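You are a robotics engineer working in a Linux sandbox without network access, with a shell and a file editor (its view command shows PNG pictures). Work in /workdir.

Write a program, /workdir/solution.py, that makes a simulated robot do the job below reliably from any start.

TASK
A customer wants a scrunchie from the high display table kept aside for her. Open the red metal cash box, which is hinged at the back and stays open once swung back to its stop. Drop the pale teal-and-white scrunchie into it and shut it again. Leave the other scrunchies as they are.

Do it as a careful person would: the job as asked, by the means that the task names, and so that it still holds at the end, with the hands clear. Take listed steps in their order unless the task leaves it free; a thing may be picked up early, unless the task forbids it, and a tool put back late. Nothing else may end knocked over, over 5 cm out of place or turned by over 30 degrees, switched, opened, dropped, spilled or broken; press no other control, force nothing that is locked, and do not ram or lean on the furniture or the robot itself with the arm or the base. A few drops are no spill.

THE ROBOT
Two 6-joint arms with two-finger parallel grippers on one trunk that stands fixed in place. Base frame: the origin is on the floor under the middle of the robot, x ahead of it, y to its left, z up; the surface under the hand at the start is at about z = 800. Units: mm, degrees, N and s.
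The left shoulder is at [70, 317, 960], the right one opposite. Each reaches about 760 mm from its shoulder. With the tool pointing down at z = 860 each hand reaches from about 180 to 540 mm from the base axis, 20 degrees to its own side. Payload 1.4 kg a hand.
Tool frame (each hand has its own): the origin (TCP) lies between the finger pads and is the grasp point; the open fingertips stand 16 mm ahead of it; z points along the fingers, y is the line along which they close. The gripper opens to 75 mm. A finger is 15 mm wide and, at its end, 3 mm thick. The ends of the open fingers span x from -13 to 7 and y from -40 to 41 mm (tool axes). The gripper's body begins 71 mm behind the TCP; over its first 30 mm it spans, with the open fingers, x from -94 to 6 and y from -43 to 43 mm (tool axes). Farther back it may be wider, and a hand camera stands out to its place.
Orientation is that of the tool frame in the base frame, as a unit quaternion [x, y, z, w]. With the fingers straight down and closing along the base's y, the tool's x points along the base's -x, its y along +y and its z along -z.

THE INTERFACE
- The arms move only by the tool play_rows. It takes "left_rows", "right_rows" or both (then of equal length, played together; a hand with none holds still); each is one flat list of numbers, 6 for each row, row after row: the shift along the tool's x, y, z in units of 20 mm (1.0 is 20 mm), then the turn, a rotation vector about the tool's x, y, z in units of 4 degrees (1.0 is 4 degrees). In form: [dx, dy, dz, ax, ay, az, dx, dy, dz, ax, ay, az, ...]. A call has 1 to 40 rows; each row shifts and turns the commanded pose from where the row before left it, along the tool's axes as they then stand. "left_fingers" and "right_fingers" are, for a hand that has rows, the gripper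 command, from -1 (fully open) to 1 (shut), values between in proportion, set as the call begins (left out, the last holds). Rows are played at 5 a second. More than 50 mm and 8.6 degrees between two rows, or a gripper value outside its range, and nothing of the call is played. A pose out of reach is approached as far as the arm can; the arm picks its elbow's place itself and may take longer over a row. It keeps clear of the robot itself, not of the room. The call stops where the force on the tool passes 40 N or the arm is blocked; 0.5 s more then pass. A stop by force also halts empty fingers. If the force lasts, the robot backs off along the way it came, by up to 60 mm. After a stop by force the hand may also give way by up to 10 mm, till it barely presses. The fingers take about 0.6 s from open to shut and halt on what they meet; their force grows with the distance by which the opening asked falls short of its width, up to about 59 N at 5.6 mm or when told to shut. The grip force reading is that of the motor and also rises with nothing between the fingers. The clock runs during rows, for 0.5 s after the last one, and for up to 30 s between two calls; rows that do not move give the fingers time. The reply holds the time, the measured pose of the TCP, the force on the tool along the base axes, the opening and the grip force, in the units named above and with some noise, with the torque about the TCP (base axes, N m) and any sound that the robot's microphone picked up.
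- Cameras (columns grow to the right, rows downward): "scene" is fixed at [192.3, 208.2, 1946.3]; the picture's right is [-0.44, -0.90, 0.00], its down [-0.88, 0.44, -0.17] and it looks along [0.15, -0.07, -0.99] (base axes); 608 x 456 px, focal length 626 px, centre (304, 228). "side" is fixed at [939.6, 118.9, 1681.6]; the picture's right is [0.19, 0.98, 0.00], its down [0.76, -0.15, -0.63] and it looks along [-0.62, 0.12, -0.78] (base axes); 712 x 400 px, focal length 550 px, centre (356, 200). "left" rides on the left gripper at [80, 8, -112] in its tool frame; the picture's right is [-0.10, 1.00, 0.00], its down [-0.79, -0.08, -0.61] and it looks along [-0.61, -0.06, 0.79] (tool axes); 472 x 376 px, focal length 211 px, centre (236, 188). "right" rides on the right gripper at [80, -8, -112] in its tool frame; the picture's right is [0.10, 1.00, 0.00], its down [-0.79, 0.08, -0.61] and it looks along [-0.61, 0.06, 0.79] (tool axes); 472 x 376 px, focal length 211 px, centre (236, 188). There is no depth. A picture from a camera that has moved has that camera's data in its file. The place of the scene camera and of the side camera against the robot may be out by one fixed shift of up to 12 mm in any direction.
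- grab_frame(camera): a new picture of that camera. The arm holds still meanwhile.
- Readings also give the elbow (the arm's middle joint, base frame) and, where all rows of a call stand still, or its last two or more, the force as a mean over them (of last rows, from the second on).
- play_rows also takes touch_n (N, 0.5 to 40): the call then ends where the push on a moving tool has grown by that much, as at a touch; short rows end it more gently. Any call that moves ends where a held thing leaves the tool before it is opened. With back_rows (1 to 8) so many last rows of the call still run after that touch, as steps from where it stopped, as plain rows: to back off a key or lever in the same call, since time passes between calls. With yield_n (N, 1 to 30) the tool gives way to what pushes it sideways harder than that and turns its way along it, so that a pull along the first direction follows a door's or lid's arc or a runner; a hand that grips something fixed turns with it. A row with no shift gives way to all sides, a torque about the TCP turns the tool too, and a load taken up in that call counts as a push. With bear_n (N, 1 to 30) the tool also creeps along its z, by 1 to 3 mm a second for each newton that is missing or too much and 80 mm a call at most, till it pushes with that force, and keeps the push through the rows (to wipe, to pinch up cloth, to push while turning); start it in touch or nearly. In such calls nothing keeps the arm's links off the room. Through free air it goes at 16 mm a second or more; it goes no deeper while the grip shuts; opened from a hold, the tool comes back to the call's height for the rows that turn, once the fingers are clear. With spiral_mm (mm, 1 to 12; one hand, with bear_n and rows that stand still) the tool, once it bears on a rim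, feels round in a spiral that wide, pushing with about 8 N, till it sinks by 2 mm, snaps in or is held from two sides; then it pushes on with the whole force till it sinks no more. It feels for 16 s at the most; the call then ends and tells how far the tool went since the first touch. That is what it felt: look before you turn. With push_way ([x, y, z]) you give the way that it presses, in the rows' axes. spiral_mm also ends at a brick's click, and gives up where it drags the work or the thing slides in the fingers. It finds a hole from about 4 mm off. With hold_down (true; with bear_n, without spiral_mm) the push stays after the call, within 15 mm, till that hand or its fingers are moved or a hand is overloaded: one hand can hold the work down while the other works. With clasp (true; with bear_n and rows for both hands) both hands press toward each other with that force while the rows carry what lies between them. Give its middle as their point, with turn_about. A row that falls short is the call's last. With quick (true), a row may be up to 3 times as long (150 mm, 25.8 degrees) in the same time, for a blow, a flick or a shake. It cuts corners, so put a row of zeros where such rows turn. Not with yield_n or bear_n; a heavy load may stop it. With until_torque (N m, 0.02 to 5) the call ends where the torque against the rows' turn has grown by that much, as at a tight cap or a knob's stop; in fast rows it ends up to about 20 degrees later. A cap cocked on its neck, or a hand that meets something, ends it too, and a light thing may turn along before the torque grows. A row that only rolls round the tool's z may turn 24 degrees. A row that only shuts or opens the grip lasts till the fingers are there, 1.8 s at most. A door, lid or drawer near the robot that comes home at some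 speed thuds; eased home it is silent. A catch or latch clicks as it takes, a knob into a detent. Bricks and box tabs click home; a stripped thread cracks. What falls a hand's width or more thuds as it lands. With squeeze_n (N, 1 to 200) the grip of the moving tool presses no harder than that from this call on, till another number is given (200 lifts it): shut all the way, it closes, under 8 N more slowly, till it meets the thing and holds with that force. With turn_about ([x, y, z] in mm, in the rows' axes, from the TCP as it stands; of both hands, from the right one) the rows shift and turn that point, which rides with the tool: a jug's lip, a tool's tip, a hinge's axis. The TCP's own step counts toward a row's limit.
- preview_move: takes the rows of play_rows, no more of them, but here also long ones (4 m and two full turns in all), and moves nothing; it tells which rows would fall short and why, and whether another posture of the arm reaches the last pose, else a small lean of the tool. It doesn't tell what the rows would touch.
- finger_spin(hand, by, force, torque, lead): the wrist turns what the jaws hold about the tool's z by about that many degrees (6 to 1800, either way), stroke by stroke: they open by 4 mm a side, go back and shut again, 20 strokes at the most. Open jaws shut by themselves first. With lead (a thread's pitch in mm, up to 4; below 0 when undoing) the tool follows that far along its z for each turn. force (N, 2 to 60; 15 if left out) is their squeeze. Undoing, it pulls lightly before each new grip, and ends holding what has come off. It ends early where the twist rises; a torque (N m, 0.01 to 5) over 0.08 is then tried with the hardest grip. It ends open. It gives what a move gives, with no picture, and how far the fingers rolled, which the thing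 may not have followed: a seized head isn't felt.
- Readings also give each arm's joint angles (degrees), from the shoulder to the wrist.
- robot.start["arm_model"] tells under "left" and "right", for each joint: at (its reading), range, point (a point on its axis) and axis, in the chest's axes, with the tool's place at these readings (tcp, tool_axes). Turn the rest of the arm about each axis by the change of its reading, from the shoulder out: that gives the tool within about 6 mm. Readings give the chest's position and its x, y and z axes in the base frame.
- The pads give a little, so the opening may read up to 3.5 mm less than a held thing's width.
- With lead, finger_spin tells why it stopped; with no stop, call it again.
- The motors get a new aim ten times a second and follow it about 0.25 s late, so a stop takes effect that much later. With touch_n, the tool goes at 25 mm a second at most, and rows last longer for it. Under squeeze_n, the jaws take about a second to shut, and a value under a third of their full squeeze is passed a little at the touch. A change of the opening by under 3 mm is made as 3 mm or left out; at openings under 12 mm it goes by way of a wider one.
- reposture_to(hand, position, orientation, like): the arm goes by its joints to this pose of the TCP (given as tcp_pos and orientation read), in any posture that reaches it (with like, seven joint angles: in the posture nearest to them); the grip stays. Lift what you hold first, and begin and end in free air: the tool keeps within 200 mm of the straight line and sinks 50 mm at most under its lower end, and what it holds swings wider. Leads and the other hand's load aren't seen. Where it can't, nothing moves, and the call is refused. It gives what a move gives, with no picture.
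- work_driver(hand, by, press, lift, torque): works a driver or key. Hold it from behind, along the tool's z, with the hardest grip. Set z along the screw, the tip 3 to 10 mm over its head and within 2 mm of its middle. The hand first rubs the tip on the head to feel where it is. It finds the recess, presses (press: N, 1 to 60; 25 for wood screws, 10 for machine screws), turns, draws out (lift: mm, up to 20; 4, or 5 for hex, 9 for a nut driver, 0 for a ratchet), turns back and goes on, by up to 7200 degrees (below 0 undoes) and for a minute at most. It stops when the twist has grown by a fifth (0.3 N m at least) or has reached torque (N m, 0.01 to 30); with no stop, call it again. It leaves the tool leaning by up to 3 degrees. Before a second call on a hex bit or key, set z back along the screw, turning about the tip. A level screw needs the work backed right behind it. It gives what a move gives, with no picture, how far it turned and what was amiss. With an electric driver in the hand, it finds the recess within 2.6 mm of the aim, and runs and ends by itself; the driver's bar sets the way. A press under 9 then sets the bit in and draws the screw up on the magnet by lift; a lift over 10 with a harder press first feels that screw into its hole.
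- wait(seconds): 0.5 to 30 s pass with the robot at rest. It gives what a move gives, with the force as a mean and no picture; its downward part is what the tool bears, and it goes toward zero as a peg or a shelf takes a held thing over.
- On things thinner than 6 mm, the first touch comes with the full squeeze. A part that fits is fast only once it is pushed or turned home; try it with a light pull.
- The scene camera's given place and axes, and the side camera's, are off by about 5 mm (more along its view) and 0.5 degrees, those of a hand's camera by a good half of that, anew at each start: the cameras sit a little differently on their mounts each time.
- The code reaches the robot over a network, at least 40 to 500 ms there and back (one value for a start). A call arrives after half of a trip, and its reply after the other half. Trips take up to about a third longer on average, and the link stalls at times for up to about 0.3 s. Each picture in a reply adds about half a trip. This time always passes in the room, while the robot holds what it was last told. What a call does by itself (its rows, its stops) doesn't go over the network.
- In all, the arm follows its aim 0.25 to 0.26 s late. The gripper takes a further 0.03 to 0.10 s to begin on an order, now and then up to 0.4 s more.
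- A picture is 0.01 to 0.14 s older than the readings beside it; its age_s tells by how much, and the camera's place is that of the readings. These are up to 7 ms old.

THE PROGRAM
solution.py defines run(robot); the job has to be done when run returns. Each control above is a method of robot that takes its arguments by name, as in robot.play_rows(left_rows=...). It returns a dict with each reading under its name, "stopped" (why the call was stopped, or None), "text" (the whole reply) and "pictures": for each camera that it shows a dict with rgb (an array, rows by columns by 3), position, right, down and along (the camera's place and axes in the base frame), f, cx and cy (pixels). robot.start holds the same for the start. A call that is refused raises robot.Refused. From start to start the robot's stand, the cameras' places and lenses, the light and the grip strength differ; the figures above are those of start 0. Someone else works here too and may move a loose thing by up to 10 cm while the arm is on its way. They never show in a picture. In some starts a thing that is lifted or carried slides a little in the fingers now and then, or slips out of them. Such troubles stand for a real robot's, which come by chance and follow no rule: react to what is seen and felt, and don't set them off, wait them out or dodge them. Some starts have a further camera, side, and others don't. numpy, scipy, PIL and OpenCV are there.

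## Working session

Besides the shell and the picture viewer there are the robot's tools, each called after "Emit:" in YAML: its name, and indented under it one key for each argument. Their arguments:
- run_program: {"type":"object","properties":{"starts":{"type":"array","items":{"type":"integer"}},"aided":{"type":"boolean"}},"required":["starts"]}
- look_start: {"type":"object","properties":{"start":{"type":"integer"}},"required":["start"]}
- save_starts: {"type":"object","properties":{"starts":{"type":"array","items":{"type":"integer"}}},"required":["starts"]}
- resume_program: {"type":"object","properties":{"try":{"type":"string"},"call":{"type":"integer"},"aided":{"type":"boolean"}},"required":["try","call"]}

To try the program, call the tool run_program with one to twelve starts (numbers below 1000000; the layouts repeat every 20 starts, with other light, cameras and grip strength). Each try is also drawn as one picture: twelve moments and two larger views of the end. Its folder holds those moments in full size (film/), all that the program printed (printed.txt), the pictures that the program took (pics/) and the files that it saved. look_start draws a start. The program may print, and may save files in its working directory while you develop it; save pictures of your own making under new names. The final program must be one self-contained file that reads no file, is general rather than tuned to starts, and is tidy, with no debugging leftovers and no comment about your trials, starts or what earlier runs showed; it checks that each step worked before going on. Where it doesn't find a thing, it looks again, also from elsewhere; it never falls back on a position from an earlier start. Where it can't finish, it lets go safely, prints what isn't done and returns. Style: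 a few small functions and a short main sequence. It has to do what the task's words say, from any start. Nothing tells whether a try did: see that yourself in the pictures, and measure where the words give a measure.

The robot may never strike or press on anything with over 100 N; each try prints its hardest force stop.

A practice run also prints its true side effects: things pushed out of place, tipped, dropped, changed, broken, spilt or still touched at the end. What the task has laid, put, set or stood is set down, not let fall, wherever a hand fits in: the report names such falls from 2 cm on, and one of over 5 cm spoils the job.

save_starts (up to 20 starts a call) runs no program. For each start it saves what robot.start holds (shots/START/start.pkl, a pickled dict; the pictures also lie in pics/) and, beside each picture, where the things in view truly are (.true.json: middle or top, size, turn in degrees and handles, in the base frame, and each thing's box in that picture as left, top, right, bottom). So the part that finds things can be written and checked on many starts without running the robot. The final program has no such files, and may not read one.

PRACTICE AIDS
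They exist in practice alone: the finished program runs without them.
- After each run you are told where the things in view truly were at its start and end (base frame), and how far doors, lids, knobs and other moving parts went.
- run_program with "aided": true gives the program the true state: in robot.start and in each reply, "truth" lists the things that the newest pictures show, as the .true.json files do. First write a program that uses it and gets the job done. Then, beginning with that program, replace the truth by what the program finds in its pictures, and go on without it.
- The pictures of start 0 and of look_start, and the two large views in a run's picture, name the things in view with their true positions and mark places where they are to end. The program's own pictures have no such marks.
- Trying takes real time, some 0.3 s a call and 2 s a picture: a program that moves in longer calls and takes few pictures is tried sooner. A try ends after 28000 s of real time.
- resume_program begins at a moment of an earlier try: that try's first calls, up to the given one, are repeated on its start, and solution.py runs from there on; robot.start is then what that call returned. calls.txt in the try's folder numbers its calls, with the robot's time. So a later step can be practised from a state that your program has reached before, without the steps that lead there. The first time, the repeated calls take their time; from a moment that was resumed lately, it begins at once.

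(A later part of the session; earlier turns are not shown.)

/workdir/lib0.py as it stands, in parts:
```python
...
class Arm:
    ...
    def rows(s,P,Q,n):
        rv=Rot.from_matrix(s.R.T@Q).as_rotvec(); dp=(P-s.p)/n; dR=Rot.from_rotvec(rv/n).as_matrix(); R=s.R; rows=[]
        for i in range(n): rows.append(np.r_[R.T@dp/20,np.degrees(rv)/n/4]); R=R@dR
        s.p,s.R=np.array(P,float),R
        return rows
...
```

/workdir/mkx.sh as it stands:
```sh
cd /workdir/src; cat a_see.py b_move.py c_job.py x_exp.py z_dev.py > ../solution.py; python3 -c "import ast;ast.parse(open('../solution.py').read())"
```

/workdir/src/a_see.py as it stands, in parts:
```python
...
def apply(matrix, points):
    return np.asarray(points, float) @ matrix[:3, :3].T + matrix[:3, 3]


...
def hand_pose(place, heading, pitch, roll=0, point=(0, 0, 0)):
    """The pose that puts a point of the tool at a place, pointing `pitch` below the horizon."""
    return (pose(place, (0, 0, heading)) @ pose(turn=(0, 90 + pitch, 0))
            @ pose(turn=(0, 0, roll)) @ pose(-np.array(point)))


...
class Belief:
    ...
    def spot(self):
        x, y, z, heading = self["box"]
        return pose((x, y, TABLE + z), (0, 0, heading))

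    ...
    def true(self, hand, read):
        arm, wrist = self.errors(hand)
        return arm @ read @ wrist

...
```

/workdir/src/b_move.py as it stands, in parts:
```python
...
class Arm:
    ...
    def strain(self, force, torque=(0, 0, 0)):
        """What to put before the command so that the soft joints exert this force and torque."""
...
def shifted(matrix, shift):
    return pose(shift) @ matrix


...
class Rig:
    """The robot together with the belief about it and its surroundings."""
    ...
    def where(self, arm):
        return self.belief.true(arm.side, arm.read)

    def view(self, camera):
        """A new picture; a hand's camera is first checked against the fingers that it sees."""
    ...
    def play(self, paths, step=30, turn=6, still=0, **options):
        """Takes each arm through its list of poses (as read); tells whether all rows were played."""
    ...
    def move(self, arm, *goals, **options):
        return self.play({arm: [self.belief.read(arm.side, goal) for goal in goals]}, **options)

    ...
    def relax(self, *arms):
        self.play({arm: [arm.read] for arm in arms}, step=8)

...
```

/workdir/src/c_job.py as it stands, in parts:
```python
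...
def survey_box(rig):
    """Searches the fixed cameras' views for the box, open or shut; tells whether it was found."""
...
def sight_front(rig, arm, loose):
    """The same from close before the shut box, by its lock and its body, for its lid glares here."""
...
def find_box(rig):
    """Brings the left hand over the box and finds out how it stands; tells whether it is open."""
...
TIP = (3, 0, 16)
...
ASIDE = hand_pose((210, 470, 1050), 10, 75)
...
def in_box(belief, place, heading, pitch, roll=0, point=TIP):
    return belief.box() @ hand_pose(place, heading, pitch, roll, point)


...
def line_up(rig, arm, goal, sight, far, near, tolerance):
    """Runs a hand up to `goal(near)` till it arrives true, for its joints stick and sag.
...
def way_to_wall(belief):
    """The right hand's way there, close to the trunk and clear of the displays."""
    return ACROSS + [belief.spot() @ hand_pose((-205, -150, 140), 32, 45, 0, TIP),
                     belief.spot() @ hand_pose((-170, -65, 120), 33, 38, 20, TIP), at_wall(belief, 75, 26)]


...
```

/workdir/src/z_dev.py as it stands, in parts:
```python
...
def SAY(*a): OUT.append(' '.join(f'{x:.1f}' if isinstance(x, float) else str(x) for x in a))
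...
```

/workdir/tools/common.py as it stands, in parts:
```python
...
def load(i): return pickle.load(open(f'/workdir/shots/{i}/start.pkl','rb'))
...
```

```bash
cd /workdir; cat src/x_exp.py; cat src/x_open.py; cat tools/pl.sh; sed -n '/^def free_catch/,/^def slide_box/p;/^def stem/,/^def free_catch/p' src/c_job_v3.py; ls runs | tail -5; ls runs/042 | head -30; cat runs/042/out.txt | tail -40 | cut -c1-260
```

```text
def run(robot):
    rig = Rig(robot)
    rig.belief["box"], rig.belief["scrunchie"] = (400, 150, 0, 0), (400, 300, 930)
    survey_box(rig)
    rig.view("right")
    rig.move(rig.left, ASIDE)
    find_box(rig)
    left, arm = rig.left, rig.right; B = rig.belief.spot(); R = B[:3, :3]
    rig.move(left, in_box(rig.belief, (-20, 20, 130), 0, 88), left_fingers=1)
    rig.move(left, in_box(rig.belief, (-20, 20, 78), 0, 88), step=8, still=1)
    rig.play({left: [left.strain(R @ (-5, 0, -28)) @ left.aim]}, step=8, turn=2, still=1)
    rig.move(arm, *way_to_wall(rig.belief)[:-1], right_fingers=1)
    for y, z, hd, ph, roll in ((-50, 32, 31, 32, 0), (-50, 36, 24, 36, 88), (-10, 36, 24, 36, 88), (-10, 32, 24, 32, 0)):
        def goal(out): return B @ hand_pose((-80, y, z), hd, ph, roll, (2, 0, 16 + out))
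        rig.move(arm, goal(70), still=1)
        sight_front(rig, arm, (0, 0, 0, 0))
        for way in ((0, 0, -1), (0, -1, 0), (0, 1, 0)):
            lead = line_up(rig, arm, goal, lambda: True, 40, 15, (4, 4, 3))
            rig.move(arm, shifted(goal(-1), lead), step=5, still=1)
            rig.play({arm: [arm.strain(R @ (14, 2, 1)) @ arm.aim]}, step=25, turn=5, still=1)
            calm = arm.read
            before = apply(inv(B) @ rig.where(arm), TIP)
            for f in np.arange(0, 14, 1.0):
                ok = rig.play({arm: [arm.strain(R @ (np.multiply(way, f) + (15, 0, 0))) @ calm]}, step=8, turn=2, still=2)
                F = np.array(rig.reply.get('right_mean force', arm.force)) @ R
                now = apply(inv(B) @ rig.where(arm), TIP)
                SAY('   g', f, F, now - before)
                if not ok or (now - before) @ way > 12: break
            SAY('f', y, z, roll, way, f, F, before, now - before)
            rig.relax(arm)
            rig.move(arm, goal(40), step=10)
    rig.relax(left)


def run(robot):
    rig = Rig(robot)
    rig.belief["box"], rig.belief["scrunchie"] = (400, 150, 0, 0), (400, 300, 930)
    survey_box(rig)
    rig.view("right")
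    rig.move(rig.left, ASIDE)
    SAY('open', open_box(rig))
    SHOW(rig, 'end')
for d in /workdir/runs/$1_*; do echo "== $d"; grep -v '  fit' $d/out.txt | sed -n "/^${2:-stem2}/,\$p" | sed -E 's/ +/ /g; s/\[ /[/g' | cut -c1-${4:-200} | head -${3:-30}; done
def stem_path(belief):
    """The right hand's way to the foot of the box's front, close to the trunk and clear of the displays."""
    return ACROSS + [in_box(belief, (x, y, z), *angles) for x, y, z, *angles in (
        (-205, -160, 140, 32, 45, 0), (-135, -118, 85, 30, 38, 0), (-96, -90, 28, 35, 26, 14))]


def stem_box(rig):
    """Sets the right hand's fingertips against the foot of the box's front."""
    right = rig.right
    rig.move(right, *stem_path(rig.belief)[:-1], still=1, right_fingers=1)
    sight_box(rig, right, (0, 0, 0, 0))
    rig.move(right, stem_path(rig.belief)[-1], step=12, still=1)
    SHOW(rig, 'stem0'); rig.view('left'); rig.view('right')
    rig.move(right, in_box(rig.belief, (-92, -STEM - 10, 12), 36, 20, 26), step=6, still=1)
    SHOW(rig, 'stem1'); rig.view('left'); rig.view('right')
    rig.move(right, in_box(rig.belief, (-82, -STEM, 2), 36, 19, 28), step=4, still=2)
    SHOW(rig, 'stem2'); rig.view('left'); rig.view('right')


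def free_catch(rig):
def free_catch(rig):
    """Lifts the lip against the right hand, which holds the box down by friction: the catch outweighs the box."""
    left, right, axes = rig.left, rig.right, rig.belief.box()[:3, :3]
    stem_box(rig)
    start, calm = left.read, {arm: arm.aim for arm in (left, right)}
    for lift in range(6, 31, 3):
        pull = lift - 3
        twist = axes @ (-0.4 * pull, 0, -pull) * STEM / 1000
        done = rig.play({left: [left.strain(axes @ (-pull, 0, lift), twist) @ calm[left]],
                  right: [right.strain(axes @ (0.7 * pull, 0, -0.85 * pull - 3)) @ calm[right]]}, step=15, turn=4, still=1)
        SHOW(rig, f'pull {lift}')
        if not done or not holds_lip(rig) or (left.read - start)[2, 3] > 14:
            break
    rig.play({left: [shifted(calm[left], (0, 0, 45))], right: [right.read]}, step=12)
    SHOW(rig, f'pull end')
    rig.move(right, *stem_path(rig.belief)[::-1], step=20)
    return holds_lip(rig)


def follow_lid(rig):
    """Updates the box and its lid from the hand on the lip; tells whether the lid alone is lifted."""
    belief = rig.belief
    lip = apply(rig.where(rig.left), PIVOT)
    angle = np.degrees(np.arcsin(np.clip((lip[2] - apply(belief.box(), HINGE)[2]) / 169.5, -1, 1)))
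    belief["box"] += np.append((lip - apply(belief.lid(angle), (-87, 0, 54)))[:2], (0, 0))
    belief.reset("lid", angle, 2)
    foot = rig.view("left").shade(belief, Belief.box, [(-78, y, 14) for y in range(-60, 61, 10)], redness)
    SAY('foot', foot)
    return foot > 0.5 and sight_box(rig, rig.left, (8, 8, 0, 4))


def slide_box(rig, spot):
038_start1
039_start0
040_start1
041_start1
042_start1ls: cannot access 'runs/042': No such file or directory
cat: runs/042/out.txt: No such file or directory
```

View /workdir/start0/pics/000_side.png

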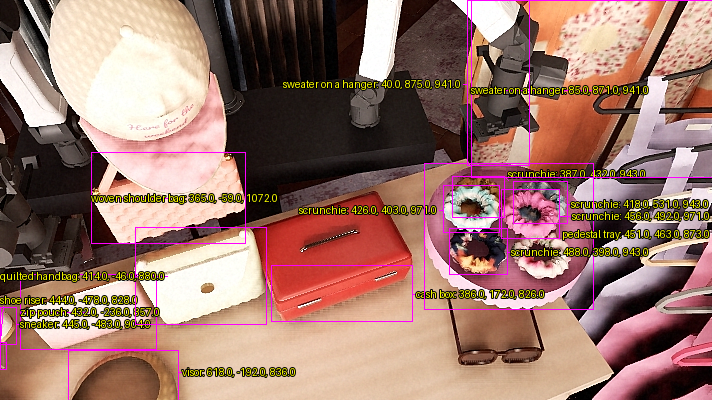

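```bash
cd /workdir; python3 -c "
import json,glob
f=sorted(glob.glob('shots/0/pics/*left*.true.json'))+sorted(glob.glob('shots/0/pics/*scene*.true.json'))
for x in f[-1:]:
    d=json.load(open(x))
    for t in (d if isinstance(d,list) else d.get('things',d)):
        if 'cash' in str(t): print(t)
"; cat runs/042_start1/out.txt | grep -v '  fit' | cut -c1-200 | head -70
```

```text
{'name': 'cash box', 'centre': [386.0, 172.0, 826.0], 'size': [250.0, 168.0, 53.0], 'yaw': -79.0, 'tilt': 0, 'foot_top_z': [800.0, 853.0], 'box': [198, 151, 347, 291]}
servo [ 1.1 -0.1 -3.7] [0. 0. 0.]
servo [2.4 1.2 1.3] [ 0.7  0.1 -2.4]
   g 0.0 [-15.9  -1.   -0.4] [0.3 0.6 0.4]
   g 1.0 [-15.   -0.8   1.1] [ 0.2 -2.4 -2.7]
   g 2.0 [-13.4   0.6   0.4] [ 0.5 -5.1 -6.9]
   g 3.0 [-11.1   1.6   0.3] [  0.8  -9.6 -12.2]
f -50 32 0 (0, 0, -1) 3.0 [-11.1   1.6   0.3] [-79.2 -46.   31.7] [  0.8  -9.6 -12.2]
servo [ 2.5  0.7 -1.5] [0. 0. 0.]
   g 0.0 [-15.   -0.7  -0.1] [ 0.2 -1.4 -1. ]
   g 1.0 [-14.5  -0.3   0.3] [ 0.6 -2.9 -2.1]
   g 2.0 [-14.2   0.5  -0.6] [ 0.8 -8.8 -6.2]
   g 3.0 [-14.4   0.6  -0.2] [  1.2 -16.  -11. ]
f -50 32 0 (0, -1, 0) 3.0 [-14.4   0.6  -0.2] [-79.3 -45.2  33.4] [  1.2 -16.  -11. ]
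servo [ 4.1  0.4 -0.9] [0. 0. 0.]
servo [ 0.3  1.1 -1.3] [ 2.6  0.8 -0.6]
   g 0.0 [-13.4   1.2  -0.5] [ 0.5 -1.  -0.3]
   g 1.0 [-13.7  -0.3  -0.4] [ 0.1 -0.3  0.1]
   g 2.0 [-13.2  -1.4  -0.8] [-0.2  0.   0.2]
   g 3.0 [-13.   -0.9  -0.8] [-0.2  0.5  0.3]
   g 4.0 [-12.4  -2.   -0.4] [-0.5  0.7  0.4]
   g 5.0 [-13.9  -3.9  -0.9] [-0.4  1.1  0.7]
   g 6.0 [-14.6  -6.4  -0.7] [-0.7  1.5  0.7]
   g 7.0 [-13.3  -6.1  -1. ] [-0.7  1.8  0.9]
   g 8.0 [-13.5  -6.4  -0.1] [-0.9  2.3  0.8]
   g 9.0 [-15.3  -9.3   0.2] [-1.1  2.7  1. ]
   g 10.0 [-13.9  -8.7  -1.3] [-1.2  3.   1.2]
   g 11.0 [-15.1 -11.2  -1. ] [-1.5  3.1  1.4]
   g 12.0 [-14.1 -11.3  -1.4] [-1.8  3.5  1.6]
   g 13.0 [-15.1 -12.4  -1.3] [-1.9  4.1  1.8]
f -50 32 0 (0, 1, 0) 13.0 [-15.1 -12.4  -1.3] [-79.3 -44.   33.1] [-1.9  4.1  1.8]
servo [ 3.5  2.7 -0.4] [0. 0. 0.]
   g 0.0 [-13.5   1.4  -1.1] [ 0.7 -0.9 -0.3]
   g 1.0 [-14.1  -0.3   1.5] [ 0.5 -1.  -0.8]
   g 2.0 [-12.    2.8   1.9] [ 0.4 -1.1 -1.1]
   g 3.0 [-12.4   2.4   3.1] [ 0.3 -1.3 -1.6]
   g 4.0 [-10.    1.4   1.3] [  2.  -18.2 -21.7]
f -50 36 88 (0, 0, -1) 4.0 [-10.    1.4   1.3] [-77.1 -47.7  37.4] [  2.  -18.2 -21.7]
servo [ 3.5  2.1 -1.2] [0. 0. 0.]
   g 0.0 [-12.7   2.1  -1.2] [ 0.6 -0.7 -0.4]
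   g 1.0 [-13.7   0.9  -1.1] [ 0.8 -1.  -0.5]
   g 2.0 [-13.2   3.7  -0.7] [ 1.  -1.3 -0.7]
   g 3.0 [-14.3   2.2   0.2] [ 1.1 -1.5 -0.8]
  ! 71 stopped in row 3 (right hand): the arm was blocked (hand on something outside); the commanded pose i
   g 4.0 [-12.7   4.1  -0.2] [ -5.3 -11.7 -15.3]
f -50 36 88 (0, -1, 0) 4.0 [-12.7   4.1  -0.2] [-76.8 -47.8  37.2] [ -5.3 -11.7 -15.3]
servo [-4.   0.6 -6.8] [0. 0. 0.]
servo [-0.8  0.  -2.1] [-2.7 -0.1 -4.4]
   g 0.0 [-7.8 -3.3 -2.6] [ 34.4 -44.8  -0.4]
   g 1.0 [-6.8 -5.2 -3.6] [ 38.9 -44.4   0.5]
   g 2.0 [-4.  -3.4 -4.4] [ 36.5 -39.8   0.7]
   g 3.0 [-2.9 -3.2 -4.5] [ 35.2 -36.5   0.5]
   g 4.0 [-1.4 -0.5 -3.7] [ 46.9 -10.7  55.2]
   g 5.0 [-0.   0.2 -1.6] [ 46.3 -10.9  50.3]
   g 6.0 [-1.5 -1.  -1.8] [45.2 -7.6 54. ]
   g 7.0 [ 0.1 -0.2 -2.4] [42.8 -3.3 54.6]
   g 8.0 [-0.9 -1.3 -1.7] [41.  -0.2 55.7]
   g 9.0 [ 1.2  0.6 -3.4] [37.4  4.4 55.9]
   g 10.0 [-0.4 -0.8 -2.7] [35.1  8.5 57.7]
   g 11.0 [-1.  -1.4 -2.6] [32.7 13.2 59.7]
f -50 36 88 (0, 1, 0) 11.0 [-1.  -1.4 -2.6] [-53.7 -58.   53.5] [32.7 13.2 59.7]
servo [-4.6  0.1 -8.7] [0. 0. 0.]
servo [-1.4  0.8 -1.3] [-2.9 -0.5 -5.7]
   g 0.0 [-2.1  0.1 -3.3] [ 46.3 -45.8  33.7]
   g 1.0 [-3.6 -2.3  0.1] [ 45.2 -41.8  27.8]
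   g 2.0 [-2.9 -1.8  0.5] [ 44.2 -42.9  17.2]
   g 3.0 [-1.2  0.3  1.5] [ 44.4 -43.4  16.6]
   g 4.0 [-0.4  0.9  1.6] [ 43.3 -44.5  10.8]
   g 5.0 [-1.3 -1.1  2. ] [ 41.3 -46.3   1.9]
   g 6.0 [-0.1  0.6  1.9] [ 38.7 -48.3  -8.1]
   g 7.0 [-1.8 -1.1  3.1] [ 38.5 -48.2  -8.4]
```

```bash
cd /workdir; for r in 020 021 024; do sh tools/pl.sh $r stem2 14 230; done 2>&1 | head -120
```

```text
== /workdir/runs/020_start12
== /workdir/runs/021_start2
== /workdir/runs/024_start1
== /workdir/runs/024_start4
== /workdir/runs/024_start5
== /workdir/runs/024_start6
```

```bash
cd /workdir; for r in 036 040 041; do sh tools/pl.sh $r stem3 16 190; done 2>&1 | head -70; ls runs/024_start1; grep -h '^pull\|^stem' runs/024_start1/printed.txt runs/021_start2/printed.txt | sed -E 's/ +/ /g; s/\[ /[/g' | cut -c1-200
```

```text
== /workdir/runs/036_start1
== /workdir/runs/040_start1
stem3 l [-92.4 0.1 47.8] F[-1.2 0.7 -4.2] w69.8 M[-1 -1 0] h1p55 r [-74.7 -5.8 23.4] F[-6. -0.9 4.6] w40.9 M[0 1 0] h17p22 box [-6.2 1.1 4.6] 0.0 3 lid 0.1
pull 14 7.2 l [-98.8 0.1 46.4] F[12.2 -2.6 -4.6] w69.8 M[2 -1 1] h1p57 r [-72.2 -8. 22.3] F[-11.4 -1.6 5.9] w40.0 M[1 -2 -1] h16p22 box [-8.4 0.5 4.4] 0.0 3 lid 0.1
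pull 14 8.4 l [-100.5 -0.1 48.3] F[15.8 -2. -5.7] w69.8 M[1 0 0] h1p56 r [-72.1 -8.1 22.3] F[-12.5 -3.3 6.3] w40.0 M[2 -3 -1] h16p22 box [-10.4 0.8 5.3] 0.0 4 lid 0.1
pull 14 9.6 l [-100.8 -0.2 49.3] F[15.5 -1.2 -7.7] w69.8 M[1 2 0] h1p56 r [-72.3 -7.9 22.2] F[-11.7 -0.3 6.7] w39.7 M[0 -1 0] h16p22 box [-10.4 0.8 5.3] 0.0 4 lid 0.1
pull 14 10.8 l [-100.8 -0.6 50.8] F[15.4 -0.6 -8.3] w69.8 M[0 2 -1] h1p56 r [-72.3 -7.9 22.2] F[-11.7 -0.6 6.7] w39.7 M[0 -2 0] h16p22 box [-11.4 1. 6.2] 0.0 5 lid 0.1
pull 14 12.0 l [-100.6 -0.2 52.1] F[13.1 -1.8 -10.8] w69.8 M[1 2 1] h1p55 r [-72.3 -7.9 22.2] F[-11.8 -0.9 6.4] w39.7 M[0 -2 0] h16p22 box [-11.5 1. 7.2] 0.0 5 lid 0.1
pull 14 13.2 l [-100. -0.4 54.3] F[13.5 -1. -10.9] w69.8 M[1 3 0] h1p55 r [-72.3 -7.9 22.2] F[-11.6 -0.8 6.9] w39.7 M[0 -1 0] h16p22 box [-11.6 1. 8.2] 0.0 6 lid 0.1
 ! 31 left hand OOR: row 1 (row 1: the arm would meet the other arm; short by 4.0 mm and 1.0 degrees)
pull 14 14.4 l [-99.7 -0.6 55.2] F[13.3 -0.8 -10.7] w69.8 M[1 3 0] h1p55 r [-72.3 -7.9 22.2] F[-12.1 -1.8 6. ] w39.7 M[1 -2 0] h16p22 box [-11.6 1. 8.2] 0.0 6 lid 0.1
pull back l [-116.1 1.8 50.3] F[10.6 -0.6 -8.6] w69.8 M[-1 0 2] h1p59 r [-89.1 -32.6 22.3] F[0.9 3.7 -1.5] w40.3 M[2 -1 1] h12p23 box [-26.2 3.8 5.3] 0.0 5 lid 0.1
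 ! 40 left hand OOR: row 9 (row 9: joint 4 at its end (1 is at the shoulder); short by 21.0 mm and 0.0 deg
open False
end l [-82.8 -0.1 194.9] F[-2.6 1.6 -2.5] w75.0 box [-64.9 6.4 -1.1] -1.0 0 lid -0.0
== /workdir/runs/041_start1
stem3 l [-92.4 0.3 48.2] F[-0.9 0.5 -5.3] w69.8 M[-1 1 0] h1p54 r [-77.3 2.3 30.2] F[-8.5 -4.1 6. ] w55.5 M[1 0 0] h23p15 box [-2.5 0.2 9.7] 0.0 7 lid 0.1
pull 10 9.0 42 l [-96.4 0.1 48.3] F[9.3 -1.9 -6.8] w69.8 M[2 1 0] h0p55 r [-77.2 2.3 30.5] F[-6.8 -1. 3.8] w55.5 M[0 0 1] h23p15 box [-3.6 0.4 10.6] 0.0 8 lid 0.1
pull 16 14.0 65 l [-97.3 0.4 56.2] F[15.3 0.1 -7.7] w69.8 M[0 2 -1] h0p54 r [-76.5 1.6 30.2] F[-11.6 0.1 4.4] w55.2 M[1 -3 1] h22p15 box [-6.2 0.7 14.2] 0.0 11 lid 0.1
pull 20 19.0 81 l [-96.3 -0. 64.4] F[17.8 -0.4 -12.4] w69.8 M[0 3 -1] h-0p54 r [-75.5 1.3 29.9] F[-16.3 -3.2 4.5] w55.2 M[1 -5 2] h22p15 box [-6.8 0.7 18.2] 0.0 14 lid 0.1
pull 23 22.0 93 l [-96.5 -0.8 74.9] F[19.2 -0.1 -13.2] w69.8 M[-1 2 -1] h-0p54 r [-74.8 0.7 29.6] F[-17. -0.2 6.6] w55.2 M[0 -5 0] h22p15 box [-6.5 -0.6 27.3] 1.0 14 lid 0.1
pull end l [-95.5 2.9 53. ] F[-1. 1.6 -1.5] w69.8 M[-5 -1 0] h1p55 r [-79.9 4.3 32.3] F[-2.4 -1.7 -0.2] w55.8 M[0 -2 0] h23p15 box [-6.2 4.8 12.2] 1.0 9 lid 0.0
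pull back l [-95.7 2.9 52.8] F[-0.6 1.9 -1.3] w69.8 M[-2 0 1] h1p55 r [-113. -11.9 34.1] F[3.5 4. -1.7] w56.1 M[0 1 0] h23p16 box [-6.2 4.8 12.2] 1.0 9 lid 0.1
open False
end l [-69. -3.3 197.6] F[-3.5 1.9 -3.5] w75.0 box [-9.2 5.8 -0.1] 0.0 0 lid -0.0
calls.txt
film
film.png
fit000.jpg
fit001.jpg
fit002.jpg
fit003.jpg
fit004.jpg
fit005.jpg
fit006.jpg
fit007.jpg
fit008.jpg
log.pkl
out.txt
pics
printed.txt
solution.py
```

```bash
cd /workdir; for r in 024_start1 024_start4 021_start2 020_start12; do echo == $r; grep -v '  fit' runs/$r/out.txt | sed -n '/^pinch/,$p' | sed -E 's/ +/ /g; s/\[ /[/g' | cut -c1-190 | head -16; done
```

```text
== 024_start1
pinch 69.8 [-89.5 -1.7 52.4]
stem l [-93.1 -1.8 49.4] F[-6.2 -0.1 2.2] w69.8 r [-84.8 -89.5 9.1] F[-7.2 -6.3 2.6] w0.0 box [0.2 1. 1. ] 0.0 0 lid 0.0
pull 0 0.0 l [-92.5 -0.9 49.4] F[2.2 -0.3 -4.8] w69.8 r [-83.6 -87.3 8.9] F[-8.5 -6.9 4. ] w0.0 box [1.5 2.8 1. ] 0.0 0 lid 0.0
pull 1 0.2 l [-92.8 -0.8 49.6] F[6. -0.3 -10.3] w69.8 r [-83.1 -85.6 8.7] F[-9.5 -6.7 4.3] w0.0 box [1.6 3.8 1. ] 0.0 0 lid 0.0
pull 2 1.6 l [-95. 1.9 51.1] F[9.1 -1.2 -12. ] w69.8 r [-83.5 -80.9 9.2] F[-10.9 -7.1 5.6] w0.0 box [-0.7 8.2 1. ] 1.0 0 lid 0.1
pull 3 2.7 l [-97.6 5.8 53.7] F[9.4 1.1 -15.6] w69.8 r [-84.5 -75.1 10.4] F[-11.9 -8.5 7.7] w0.0 box [-2.9 13.6 2. ] 2.0 1 lid 0.1
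pull 4 3.1 l [-100. 9.4 56.9] F[11.5 4.1 -17.5] w69.8 r [-84.8 -70.4 12.1] F[-15.3 -7.8 9. ] w0.0 box [-6. 20.2 4. ] 4.0 2 lid 0.1
pull 5 3.5 l [-100.5 11.9 60.4] F[13.9 5. -19.5] w69.8 r [-83.2 -68. 14.1] F[-16.9 -8.7 9.4] w0.0 box [-7. 26.4 7. ] 5.0 3 lid 0.1
pull 6 4.3 l [-101.1 14.1 64.9] F[13.5 8.7 -20.8] w69.8 r [-81.9 -64.6 16.1] F[-17.6 -8.6 11.2] w0.0 box [-8.2 31.6 10. ] 7.0 4 lid 0.1
pull 7 4.3 l [-101.7 16. 69.3] F[16.9 8.2 -21.7] w69.8 r [-80.2 -62.5 18.8] F[-20. -9.7 12.5] w0.0 box [-9.4 36.9 13. ] 9.0 5 lid 0.1
pull 8 4.8 l [-101.8 17.6 74.3] F[17.6 10.5 -22.3] w69.8 r [-78.9 -59.6 21.8] F[-22. -10.9 13.5] w0.0 box [-11.6 42.3 16. ] 11.0 7 lid 0.1
pull 9 5.2 l [-102.4 18.9 79.7] F[18.4 12.7 -24. ] w69.8 r [-77.6 -57. 24.9] F[-24.9 -12.1 15.3] w0.0 box [-13. 46.6 19. ] 12.0 8 lid 0.1
foot 0.3231376
open False
== 024_start4
pinch 69.8 [-88.7 -0.9 51.9]
stem l [-92.2 -0.5 49. ] F[-3.6 1. 0.8] w69.8 r [-86.6 -90. 6.4] F[-9.5 -8.3 2.2] w0.0 box [1.2 0.8 1. ] 0.0 0 lid -0.0
pull 0 0.3 l [-91.8 -0.1 49.3] F[1.4 0.5 -5.2] w69.8 r [-85. -88.9 6.2] F[-9.9 -7. 3.2] w0.0 box [1.6 2.7 1. ] 0.0 0 lid 0.0
pull 1 0.3 l [-92. 0.6 49.6] F[6.9 -0.7 -9.9] w69.8 r [-84. -86.9 6.3] F[-9.9 -7. 5.4] w0.0 box [2. 4.7 1. ] 1.0 0 lid 0.1
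pull 2 1.5 l [-94.2 4.3 51.1] F[9.6 -0.2 -12.5] w69.8 r [-84.4 -81.9 6.8] F[-8.6 -4.4 5. ] w0.0 box [-0. 10.2 1. ] 1.0 0 lid 0.1
pull 3 5.8 l [-96.1 10.4 56.9] F[7.9 0.5 -12. ] w69.8 r [-84.2 -74.3 10.2] F[-12.1 -4.4 6.5] w0.0 box [-0.4 18.4 1. ] 2.0 0 lid 0.0
pull 4 1.1 l [-97.3 11.2 58. ] F[12.1 4.9 -16.2] w69.4 r [-83.5 -72.2 10.7] F[-15. -6.7 7.9] w0.0 box [-1.8 21.8 1. ] 4.0 0 lid 0.1
pull 5 2.9 l [-98.5 12.4 61. ] F[12.9 4.7 -18.8] w69.4 r [-81.9 -69.9 12.6] F[-15.7 -7. 9.6] w0.0 box [-3.9 26.3 2. ] 5.0 1 lid 0.1
pull 6 3.9 l [-98.8 14. 65. ] F[15.6 7.5 -20.1] w69.4 r [-80.3 -67.5 14.9] F[-18. -8.4 11.5] w0.0 box [-4. 31.4 5. ] 7.0 2 lid 0.1
pull 7 4.4 l [-98.9 15.4 69.5] F[18. 8. -22.9] w69.4 r [-78.3 -65. 17.6] F[-20.9 -10. 12.6] w0.0 box [-5.1 35.7 7. ] 8.0 3 lid 0.1
pull 8 4.0 l [-99. 16.2 73.6] F[20.6 9.6 -22.9] w69.4 r [-76.6 -62.7 20.4] F[-22.7 -10.4 14.1] w0.0 box [-6.3 40. 10. ] 10.0 5 lid 0.1
pull 9 5.0 l [-99. 17.2 78.8] F[21.4 12.4 -23.4] w69.4 r [-74.8 -60.3 24. ] F[-25.7 -11.4 15.2] w0.0 box [-7.5 44.3 14. ] 12.0 6 lid 0.1
foot 0.395443
open False
== 021_start2
pinch 69.7 [-88.4 -0.6 51.1]
 ! 20 stops so far: 1, the hardest at 40 N
 ! 21 stops so far: 1, the hardest at 40 N
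stem l [-92.3 -0.5 48.2] F[-7.3 0.3 2.2] w69.7 r [-84.7 -82. 6.5] F[-4. -2.8 2.4] w0.0 box [0. 0. 1.] 0.0 0 lid -0.0
 ! 22 stops so far: 1, the hardest at 40 N
pull 0 0.4 l [-92.5 -0.6 48.6] F[-1.5 -1.2 -2.2] w69.7 r [-84. -79.5 4.6] F[-4.3 -2. 3.3] w0.0 box [0. 0. 1.] 0.0 0 lid 0.0
 ! 23 stops so far: 1, the hardest at 40 N
pull 1 1.1 l [-92.7 -1.2 49.7] F[4.4 -3. -8.9] w69.7 r [-83.8 -74.3 4.5] F[-6.1 -1.7 2.5] w0.0 box [0. 0. 1.] 0.0 0 lid 0.1
 ! 24 stops so far: 1, the hardest at 40 N
pull 2 2.6 l [-93.7 -0.2 52.3] F[7.1 -2.5 -12.2] w69.7 r [-84. -69.5 4.6] F[-8.9 -4.6 6.6] w0.0 box [-1.6 2.3 2. ] 0.0 1 lid 0.1
 ! 25 stops so far: 1, the hardest at 40 N
pull 3 2.8 l [-95.3 3.9 55.1] F[8.6 0.2 -15.2] w69.7 r [-84.7 -64.1 5.7] F[-10.3 -4.1 7.8] w0.0 box [-3.5 8.8 3. ] 1.0 2 lid 0.1
 ! 26 stops so far: 1, the hardest at 40 N
pull 4 2.6 l [-96.7 7.6 57.8] F[9.3 1.9 -15.9] w69.7 r [-83.9 -59.5 6.5] F[-12.2 -4.6 8.2] w0.0 box [-4.4 15. 4. ] 3.0 3 lid 0.1
 ! 27 stops so far: 1, the hardest at 40 N
pull 5 4.2 l [-96.3 10.2 62.1] F[11.9 1.9 -18. ] w69.7 r [-82.5 -55.5 8.6] F[-15. -4.6 9.7] w0.0 box [-4.5 20.1 7. ] 4.0 4 lid 0.2
== 020_start12
pinch 0.0 [-92.6 11.3 49.7]
servo [5.5 -2.4 1.5] [0. 0. 0.]
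servo [1.3 -0.5 1. ] [3.5 -0.7 0.9]
pinch 69.7 [-88.2 -1. 53.6]
pinched l [-92.1 -1. 50.5] F[-6.5 1.2 2.2] w69.7 r [-175.4 -518. 71.1] F[0.1 -0. 0.2] w75.1 box [2.1 -4.5 1. ] 2.0 0 lid -0.0
stem l [-89.6 1.1 50.7] F[-3.5 3.9 0.9] w69.7 r [-78.7 -43.5 17.5] F[-8.3 -9.4 6.1] w0.0 box [6.1 -0.3 1. ] 2.0 0 lid 0.0
pull 0 0.3 l [-89.5 1.3 51. ] F[2.8 1.9 -5. ] w69.7 r [-77.7 -41.7 17.2] F[-8.1 -8. 6.2] w0.0 box [6.3 0.7 1. ] 2.0 0 lid 0.1
pull 1 0.1 l [-90.9 2.9 51.1] F[7.3 1.3 -10.5] w69.7 r [-76.5 -40. 17.1] F[-8.7 -7.9 6.1] w0.0 box [5.7 2.9 1. ] 3.0 0 lid 0.1
pull 2 0.9 l [-94.4 6. 52. ] F[9.5 1.3 -11.9] w69.7 r [-78.5 -35.1 17.2] F[-10.3 -8. 7.2] w0.0 box [1.7 7.8 1. ] 4.0 0 lid 0.1
pull 3 3.1 l [-99.2 10.1 55. ] F[10. 2.4 -14.3] w69.7 r [-82.8 -28.5 18.5] F[-11.3 -7.8 8.2] w0.0 box [-3.2 14. 2. ] 5.0 1 lid 0.1
pull 4 3.2 l [-101.8 14.1 58.2] F[12.6 2.1 -16.2] w69.7 r [-84.7 -23.2 20.3] F[-13.4 -7.7 8.8] w0.0 box [-6.1 19.7 5. ] 5.0 2 lid 0.1
pull 5 3.8 l [-104.5 17.1 62. ] F[13.4 2.4 -16.9] w69.7 r [-87.1 -18.6 21.9] F[-13.5 -6.6 9.5] w0.0 box [-9.1 24.4 7. ] 6.0 3 lid 0.1
pull 6 4.2 l [-107. 21.4 66.2] F[15.6 2. -18.6] w69.7 r [-89.5 -13.3 23. ] F[-16.5 -7.9 10.5] w0.0 box [-13. 30.3 10. ] 7.0 4 lid 0.1
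pull 7 4.0 l [-109.5 25.2 70.3] F[15.2 3.3 -19.5] w69.7 r [-91.4 -9. 23.4] F[-18.1 -7.4 11.4] w0.0 box [-15.9 36.1 12. ] 8.0 5 lid 0.1
pull 8 21.5 l [-107.4 25.8 91.9] F[6. 7.1 -6.6] w69.9 r [-90.6 -10.8 15.1] F[-15.4 -4.9 9.3] w0.0 box [-18.4 38.6 12. ] 8.0 5 lid 7.5
slide [15.3 -38.2] [14.7 -48.4] l [-86.4 -3.4 91.5] F[0.5 1.3 -3.9] w69.7 box [-16.1 39.3 2. ] 10.0 1 lid 13.3
```

```bash
cd /workdir; cat src/x_fric.py; for r in runs/035_* runs/039_*; do echo == $r; grep '^f ' $r/out.txt | sed -E 's/ +/ /g; s/\[ /[/g' | cut -c1-170 | head -24; done; sed -n '/^def run/,/^# ---- dev/p' runs/039_start0/solution.py | tail -32 | head -28
```

```text
def run(robot):
    rig = Rig(robot)
    rig.belief["box"], rig.belief["scrunchie"] = (400, 150, 0, 0), (400, 300, 930)
    survey_box(rig)
    rig.move(rig.left, ASIDE)
    find_box(rig)
    arm = rig.left; B = rig.belief.spot(); R = B[:3, :3]
    for pitch, roll, w, N in ((60, 90, 41, 20), (60, 90, 0, 20), (60, 0, 0, 20), (77, 90, 0, 10), (90, 0, 0, 10), (90, 0, 0, 0)):
        def goal(z): return B @ hand_pose((-35, 15, 81 + z), 0, pitch, roll, (3, -w / 2 * (roll > 0), 16))
        rig.move(arm, goal(50), goal(15), left_fingers=jaws(w)); rig.move(arm, goal(-2 if N else 8), step=5, still=1)
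        calm = arm.aim
        rig.play({arm: [arm.strain(R @ (0, 0, -N)) @ calm]}, step=6, turn=2, still=1)
        for way in ((0, 1, 0), (0, -1, 0)):
            before = apply(inv(B) @ rig.where(arm), TIP)
            for f in np.arange(2, 22, 1.5):
                ok = rig.play({arm: [arm.strain(R @ (np.multiply(way, f) - (0, 0, N))) @ calm]}, step=6, turn=2, still=2)
                F = np.array(rig.reply.get('left_mean force', arm.force)) @ R
                now = apply(inv(B) @ rig.where(arm), TIP)
                if not ok or (now - before) @ way > 14: break
            SAY('f', pitch, roll, w, N, way, f, F, f'{F @ way / F[2]:.2f}', now)
        rig.relax(arm)
        rig.move(arm, goal(50), step=10)
== runs/035_start0
f 90 0 0 [-0.1 -0.4 22.3] -0.02 [-33.8 15.2 80.5]
f 90 0 3 [-1.5 -1.6 21.9] -0.07 [-33.3 15.9 80.5]
f 90 0 6 [-0.2 -5.9 22. ] -0.27 [-34. 17.2 79.9]
f 90 0 9 [-1.1 -7.6 21.2] -0.36 [-35. 18.3 79.5]
f 90 0 12 [-0.8 -10.3 21.8] -0.47 [-36.4 19.7 79.4]
f 90 0 15 [-2. -12.1 20.9] -0.58 [-36.3 21.2 79.2]
f 90 0 18 [-1. -13.8 21.3] -0.65 [-36.4 25. 79.4]
f 90 0 0 [-0.6 0.9 22.1] 0.04 [-33.3 18.4 80.5]
f 90 0 -6 [0.7 6.1 22.8] 0.27 [-34.4 15.4 80.6]
f 90 0 -9 [1.5 7.9 23. ] 0.34 [-34.3 14.7 80.7]
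f 90 0 -12 [1.4 10. 23.4] 0.43 [-34.3 14. 80.9]
f 90 0 -15 [-0.7 13.8 22. ] 0.63 [-34. 12.1 81.1]
f 90 0 -18 [-1. 14.1 21.7] 0.65 [-33.1 -2.3 81.2]
f 104 0 0 [-4.4 1.4 22.1] 0.06 [-32.3 14.6 83.2]
f 104 0 3 [-0.2 -3.1 23.7] -0.13 [-32.3 15.4 83. ]
f 104 0 6 [-1.6 -4.6 23. ] -0.20 [-32.3 16.5 83.1]
f 104 0 9 [0.9 -9.1 23.4] -0.39 [-32.7 17.3 82.8]
f 104 0 12 [-1.9 -11. 23.2] -0.47 [-32.6 18.4 82.5]
f 104 0 15 [0.5 -14.1 23.1] -0.61 [-33.6 19.9 82. ]
f 104 0 18 [1.5 -14.5 23. ] -0.63 [-33.2 26.4 82.1]
f 104 0 0 [-0.5 1.5 23.6] 0.06 [-32.3 19.7 82.9]
f 104 0 -6 [-2. 8.3 23.5] 0.36 [-32.7 17.3 83.1]
f 104 0 -9 [2.7 8.4 24.2] 0.35 [-32.7 16.4 83.5]
f 104 0 -12 [-0.1 12.1 23.9] 0.51 [-32.8 16. 83.2]
== runs/039_start0
f 60 90 41 20 (0, 1, 0) 17.0 [0.5 -12.4 19.9] -0.62 [-23.2 31.5 85.9]
f 60 90 41 20 (0, -1, 0) 14.0 [-1.2 13.4 19.9] -0.67 [-21.8 16.2 89.2]
f 60 90 0 20 (0, 1, 0) 15.5 [-0.6 -11.1 18.7] -0.59 [-41.4 33.5 76.5]
f 60 90 0 20 (0, -1, 0) 14.0 [-3.2 12.9 20.1] -0.64 [-38.8 11.6 78.7]
f 60 0 0 20 (0, 1, 0) 17.0 [0.3 -12.3 18.8] -0.65 [-40. 31.3 75.2]
f 60 0 0 20 (0, -1, 0) 14.0 [-1.8 13.4 20.4] -0.66 [-37.5 15. 80.6]
f 77 90 0 10 (0, 1, 0) 9.5 [-0. -7. 9.8] -0.72 [-38.6 28.9 80.4]
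f 77 90 0 10 (0, -1, 0) 9.5 [-2.1 8.6 11.2] -0.77 [-37.9 10.7 79.9]
f 90 0 0 10 (0, 1, 0) 11.0 [-0.1 -7.3 11.1] -0.66 [-33.2 28.9 81.4]
f 90 0 0 10 (0, -1, 0) 8.0 [0.3 6.6 11.4] -0.58 [-32.7 12.4 81.7]
f 90 0 0 0 (0, 1, 0) 3.5 [-1.6 0.2 0.1] 1.68 [-38.7 30.3 90.3]
f 90 0 0 0 (0, -1, 0) 2.0 [-2.8 2.3 -1.2] 1.88 [-34.6 8.6 90.4]
    SHOW(rig, 'end')


def run(robot):
    rig = Rig(robot)
    rig.belief["box"], rig.belief["scrunchie"] = (400, 150, 0, 0), (400, 300, 930)
    survey_box(rig)
    rig.move(rig.left, ASIDE)
    find_box(rig)
    arm = rig.left; B = rig.belief.spot(); R = B[:3, :3]
    for pitch, roll, w, N in ((60, 90, 41, 20), (60, 90, 0, 20), (60, 0, 0, 20), (77, 90, 0, 10), (90, 0, 0, 10), (90, 0, 0, 0)):
        def goal(z): return B @ hand_pose((-35, 15, 81 + z), 0, pitch, roll, (3, -w / 2 * (roll > 0), 16))
        rig.move(arm, goal(50), goal(15), left_fingers=jaws(w)); rig.move(arm, goal(-2 if N else 8), step=5, still=1)
        calm = arm.aim
        rig.play({arm: [arm.strain(R @ (0, 0, -N)) @ calm]}, step=6, turn=2, still=1)
        for way in ((0, 1, 0), (0, -1, 0)):
            before = apply(inv(B) @ rig.where(arm), TIP)
            for f in np.arange(2, 22, 1.5):
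                ok = rig.play({arm: [arm.strain(R @ (np.multiply(way, f) - (0, 0, N))) @ calm]}, step=6, turn=2, still=2)
                F = np.array(rig.reply.get('left_mean force', arm.force)) @ R
                now = apply(inv(B) @ rig.where(arm), TIP)
                if not ok or (now - before) @ way > 14: break
            SAY('f', pitch, roll, w, N, way, f, F, f'{F @ way / F[2]:.2f}', now)
        rig.relax(arm)
        rig.move(arm, goal(50), step=10)


# ---- development hooks
```

```bash
cd /workdir; cat > src/x_exp.py <<'EOF'


def run(robot):
    rig = Rig(robot)
    rig.belief["box"], rig.belief["scrunchie"] = (400, 150, 0, 0), (400, 300, 930)
    survey_box(rig)
    rig.view("right")
    rig.move(rig.left, ASIDE)
    find_box(rig)
    left, arm = rig.left, rig.right; B = rig.belief.spot(); R = B[:3, :3]
    rig.move(left, in_box(rig.belief, (-10, 30, 130), 0, 88), left_fingers=1)
    rig.move(left, in_box(rig.belief, (-10, 30, 78), 0, 88), step=8, still=1)
    rig.play({left: [left.strain(R @ (-6, 0, -28)) @ left.aim]}, step=8, turn=2, still=1)
    rig.move(arm, *way_to_wall(rig.belief)[:-1], right_fingers=1)
    for y, z, hd, ph, roll in ((-60, 16, 30, 20, 28), (-60, 28, 30, 20, 28), (-60, 42, 30, 20, 28), (-60, 70, 30, 20, 28)):
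        def goal(out): return B @ hand_pose((-76 - z / 7.5, y, z), hd, ph, roll, (2, 0, 16 + out))
        rig.move(arm, goal(60), still=1)
        sight_front(rig, arm, (0, 0, 0, 0))
        for P, way in ((8, -1), (18, -1), (8, 1), (18, 1)):
            lead = line_up(rig, arm, goal, lambda: True, 40, 15, (4, 4, 3))
            rig.move(arm, shifted(goal(-1), lead), step=5, still=1)
            rig.play({arm: [arm.strain(R @ (P - 1, 0.2 * P, 0.14 * P)) @ arm.aim]}, step=25, turn=5, still=1)
            calm = arm.read
            before = apply(inv(B) @ rig.where(arm), TIP); rows = []
            for f in np.arange(-0.1 * P * way * -1, 1.2 * P, P / 12):
                ok = rig.play({arm: [arm.strain(R @ (P, 0.15 * P, way * f)) @ calm]}, step=8, turn=2, still=2)
                F = np.array(rig.reply.get('right_mean force', arm.force)) @ R
                now = apply(inv(B) @ rig.where(arm), TIP)
                SAY('   g', f, F, now - before); rows.append(F)
                if not ok or norm(now - before) > 7 or norm((arm.aim - arm.read)[:3, 3]) > 112: break
            SAY('f', z, P, way, f, rows[-2:], before, now - before)
            rig.relax(arm)
            rig.move(arm, goal(40), step=10)
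    rig.relax(left)
EOF
sh mkx.sh
```

```text
(no output)
```

Emit:
run_program:
  starts: [0]
  aided: true

```text
start 0: the program crashed; ended at 25 s after 13 calls; force stops 0; side effects: float box lid is still touched; picture: runs/043_start0/film.png
truly, at the start (base frame, mm): scrunchie middle [426.0, 403.0, 971.0], turned -10.0 degrees; cash box middle [386.0, 172.0, 826.0], turned -79.0 degrees; zip pouch middle [432.0, -236.0, 857.0], turned 100.0 degrees; shoe riser middle [444.0, -478.0, 828.0], turned 100.0 degrees; sneaker middle [445.0, -483.0, 904.0], turned 94.0 degrees; scrunchie middle [387.0, 432.0, 943.0], turned -110.0 degrees; scrunchie middle [418.0, 531.0, 943.0], turned -160.0 degrees; quilted handbag middle [414.0, -46.0, 880.0], turned 100.0 degrees; woven shoulder bag middle [365.0, -59.0, 1072.0], turned 100.0 degrees; pedestal tray middle [451.0, 463.0, 873.0], turned 100.0 degrees; scrunchie middle [456.0, 492.0, 971.0], turned -60.0 degrees; visor middle [618.0, -192.0, 836.0], turned 96.0 degrees; sneaker middle [585.0, -471.0, 848.0], turned 92.0 degrees; sweater on a hanger middle [85.0, 871.0, 941.0], turned 86.0 degrees; sweater on a hanger middle [40.0, 875.0, 941.0], turned 86.0 degrees; scrunchie middle [488.0, 398.0, 943.0], turned 100.0 degrees
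truly, at the end (base frame, mm): scrunchie middle [426.0, 403.0, 971.0], turned -10.0 degrees; cash box middle [386.0, 172.0, 827.0], turned -79.0 degrees; cash box lid middle [384.0, 172.0, 876.0], turned to -0.0 degrees (shut 0.0, open 105.0); quilted handbag middle [414.0, -46.0, 880.0], turned 100.0 degrees; woven shoulder bag middle [365.0, -59.0, 1072.0], turned 100.0 degrees; scrunchie middle [488.0, 398.0, 943.0], turned 100.0 degrees; scrunchie middle [387.0, 432.0, 943.0], turned -110.0 degrees; pedestal tray middle [451.0, 463.0, 873.0], turned 100.0 degrees; scrunchie middle [456.0, 492.0, 971.0], turned -60.0 degrees; sunglasses middle [563.0, 419.0, 826.0], turned 82.0 degrees; scrunchie middle [514.0, 495.0, 943.0], turned 150.0 degrees; scrunchie middle [418.0, 531.0, 943.0], turned -160.0 degrees; zip pouch middle [432.0, -236.0, 857.0], turned 100.0 degrees; folded silk scarf middle [748.0, 13.0, 744.0], turned 100.0 degrees; trucker cap middle [414.0, -24.0, 1292.0], turned 110.0 degrees
truly, parts that move: cash box lid turns from 0 (shut) to 105 (open) degrees: -0 at the start, -0 to -0 on the way, -0 at the end
  r = _umath_linalg.det(a, signature=signature)
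Traceback (most recent call last):
  File "solution.py", line 998, in run
    try: plain_run(Spy(robot))
         ~~~~~~~~~^^^^^^^^^^^^
  File "solution.py", line 939, in run
    rig.move(arm, shifted(goal(-1), lead), step=5, still=1)
    ~~~~~~~~^^^^^^^^^^^^^^^^^^^^^^^^^^^^^^^^^^^^^^^^^^^^^^^
  File "solution.py", line 436, in move
    return self.play({arm: [self.belief.read(arm.side, goal) for goal in goals]}, **options)
           ~~~~~~~~~^^^^^^^^^^^^^^^^^^^^^^^^^^^^^^^^^^^^^^^^^^^^^^^^^^^^^^^^^^^^^^^^^^^^^^^^
  File "solution.py", line 416, in play
    count = 1 + int(max(max(norm((goal - arm.aim)[:3, 3]) / step,
                    ~~~^^^^^^^^^^^^^^^^^^^^^^^^^^^^^^^^^^^^^^^^^^
  File "solution.py", line 417, in <genexpr>
    norm(turn_of(inv(arm.aim) @ goal)) / turn)
         ~~~~~~~^^^^^^^^^^^^^^^^^^^^^
  File "solution.py", line 33, in turn_of
    return Rotation.from_matrix(matrix[:3, :3]).as_rotvec(degrees=True)
           ~~~~~~~~~~~~~~~~~~~~^^^^^^^^^^^^^^^^
  File "scipy/spatial/transform/_rotation.pyx", line 1159, in scipy.spatial.transform._rotation.Rotation.from_matrix
numpy.linalg.LinAlgError: SVD did not converge
```

```bash
cd /workdir; cat runs/043_start0/out.txt | cut -c1-200 | tail; cat tools/u7.py | head -60
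```

```text
  fit0 box scene 0.85 [1.8 1.6] sh 0.95 tilt -0.0 lid 0.1/None err [15.1  2.9  0.   0.2]
  fit1 box side 0.84 [1.8] sh 0.96 tilt 0.0 lid 0.4/None err [ 7.9  4.3 -0.4  0.1]
  fit2 box left 0.43 [1.1 0.7] sh 0.69 tilt 0.0 lid -0.0/-0.0 err [ 2.7 -0.2 -0.2 -0.2]
  ! 11 right hand OOR: row 3 (row 3: the arm would meet the robot's body; short by 24.0 mm and 5.0 degrees)
  fit3 box right 0.68 [ 4 -4] sh 1.00 tilt 0.0 lid -0.0/-0.0 err [ 1.8  1.5 -0.6 -0.3]
  fit4 box right 0.68 [ 4 -4] sh 0.87 tilt 0.0 lid -0.0/-0.0 err [-0.1 -0.1  0.4 -0.3]
  ! 13 right hand OOR: row 1 (row 1: the arm would meet the robot's body; short by 7.0 mm and 1.0 degrees)
from u1 import *
from u2 import compl
np.set_printoptions(precision=1,suppress=True,linewidth=220)
CS2=[CS[0]+Rb@[34,0,0],CS[1],CS[2]]
@lru_cache(None)
def left2(i,t,lp,P):
    Q,o=T(t); R=tool(11,lp+t,0); p=CS2[i]+Rb@(Q@[-87.5,0,50]+o)-R@[-2,0,16]; A,q=arm('left',p,R,69)
    if A is None: return None
    p2,R2,q2=loaded('left',q,Rb@Q@[-P,0,(5+0.6*P)*(P>0)]); r=parts('left',p2,R2,69,q2)
    return (H(p2,R2),*r,q) if r else None
def right2(i,t,y,z,hd,ph,roll,P,post,lat=0):
    Q,o=T(t); R=tool(11+hd,ph,roll); c=CS2[i]+Rb@(Q@[-78,y,z]+o)
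    up=np.sign(R[2,1]); w=(c[2]-801)/abs(R[2,1]) if post else 0
    p=c-R@[3,up*w/2,16]
    A,q=arm('right',p,R,w,np.array([55,44,110,-40,96,11+roll*.9]))
    if A is None: return None
    F=Rb@(Q@[P,lat*P,-0.42*P]+[0,0,-2*post*(P>0)])
    k=K['right']; p_,R_,Pj,Aj=k.fk(q,True)
    tau=np.array([Aj[j]@np.cross(c-Pj[j],F)/1000 for j in range(6)])
    q2=q+np.degrees(tau/STIFF); p2,R2=k.fk(q2); r=parts('right',p2,R2,w,q2)
    return (H(p2,R2),*r,q2,w,tau) if r else None
def ev3(t,y,z,hd,ph,roll,post=1,lp=47,lay=(0,2),Ps=(0,13,26),lat=0):
    out=[]
    for i in lay:
        c=CS2[i]; d={'guard':99,'cplat':99,'lim':99}
        for P in Ps:
            l,r=left2(i,t,lp,P),right2(i,t,y,z,hd,ph,roll,P,post,lat)
            if l is None or r is None: return None
            d['guard']=min(d['guard'],between(l[1][l[2]<-60],r[1][r[2]<-100]))
            d['cplat']=min(d['cplat'],clear(r[1],c)['plat'],clear(l[1],c)['plat'])
            d['lim']=min(d['lim'],np.minimum(r[3]-K['right'].rng[:,0],K['right'].rng[:,1]-r[3]).min())
            if P==0:
                A=r[1]; far=r[2]<-45; e=clear(A,c); d.update(pole=e['pole'],bag=e['bag'],table=clear(A[far],c)['table'],hands=between(A,l[1]),w=r[4]); r0=r[0]; l0=l[0]
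            d['wind']=np.linalg.norm((r[0]-r0)[:3,3]); d['windL']=np.linalg.norm((l[0]-l0)[:3,3])
            d['ang']=np.degrees(Rot.from_matrix(r[0][:3,:3]@r0[:3,:3].T).magnitude())
        out.append(d)
    return {n:round((max if n in('wind','windL','ang','w') else min)(d[n] for d in out)) for n in out[0]}
if __name__=='__main__':
    for i in (0,2):
        for t,lp in((0,47),(10,47),(10,55),(17,47)):
            l=left2(i,t,lp,0); X=Rb@T(t)[0]; print(i,t,lp,(X.T@compl('left',l[3])[0]@X).round(1).tolist())
    for v in ((17,-12,25,17,21,89,0),(17,-12,20,17,29,89,1),(12,-12,20,17,29,89,1),(12,-12,20,17,26,89,1),(8,-12,20,17,26,89,1),(8,-12,20,22,26,89,1),(8,-12,20,22,30,89,1),(4,-12,20,22,26,89,1),(4,-20,20,26,28,89,1),(8,-12,20,17,26,89,1,55),(4,-12,20,17,26,89,1,60)):
        print(v,ev3(*v))
```

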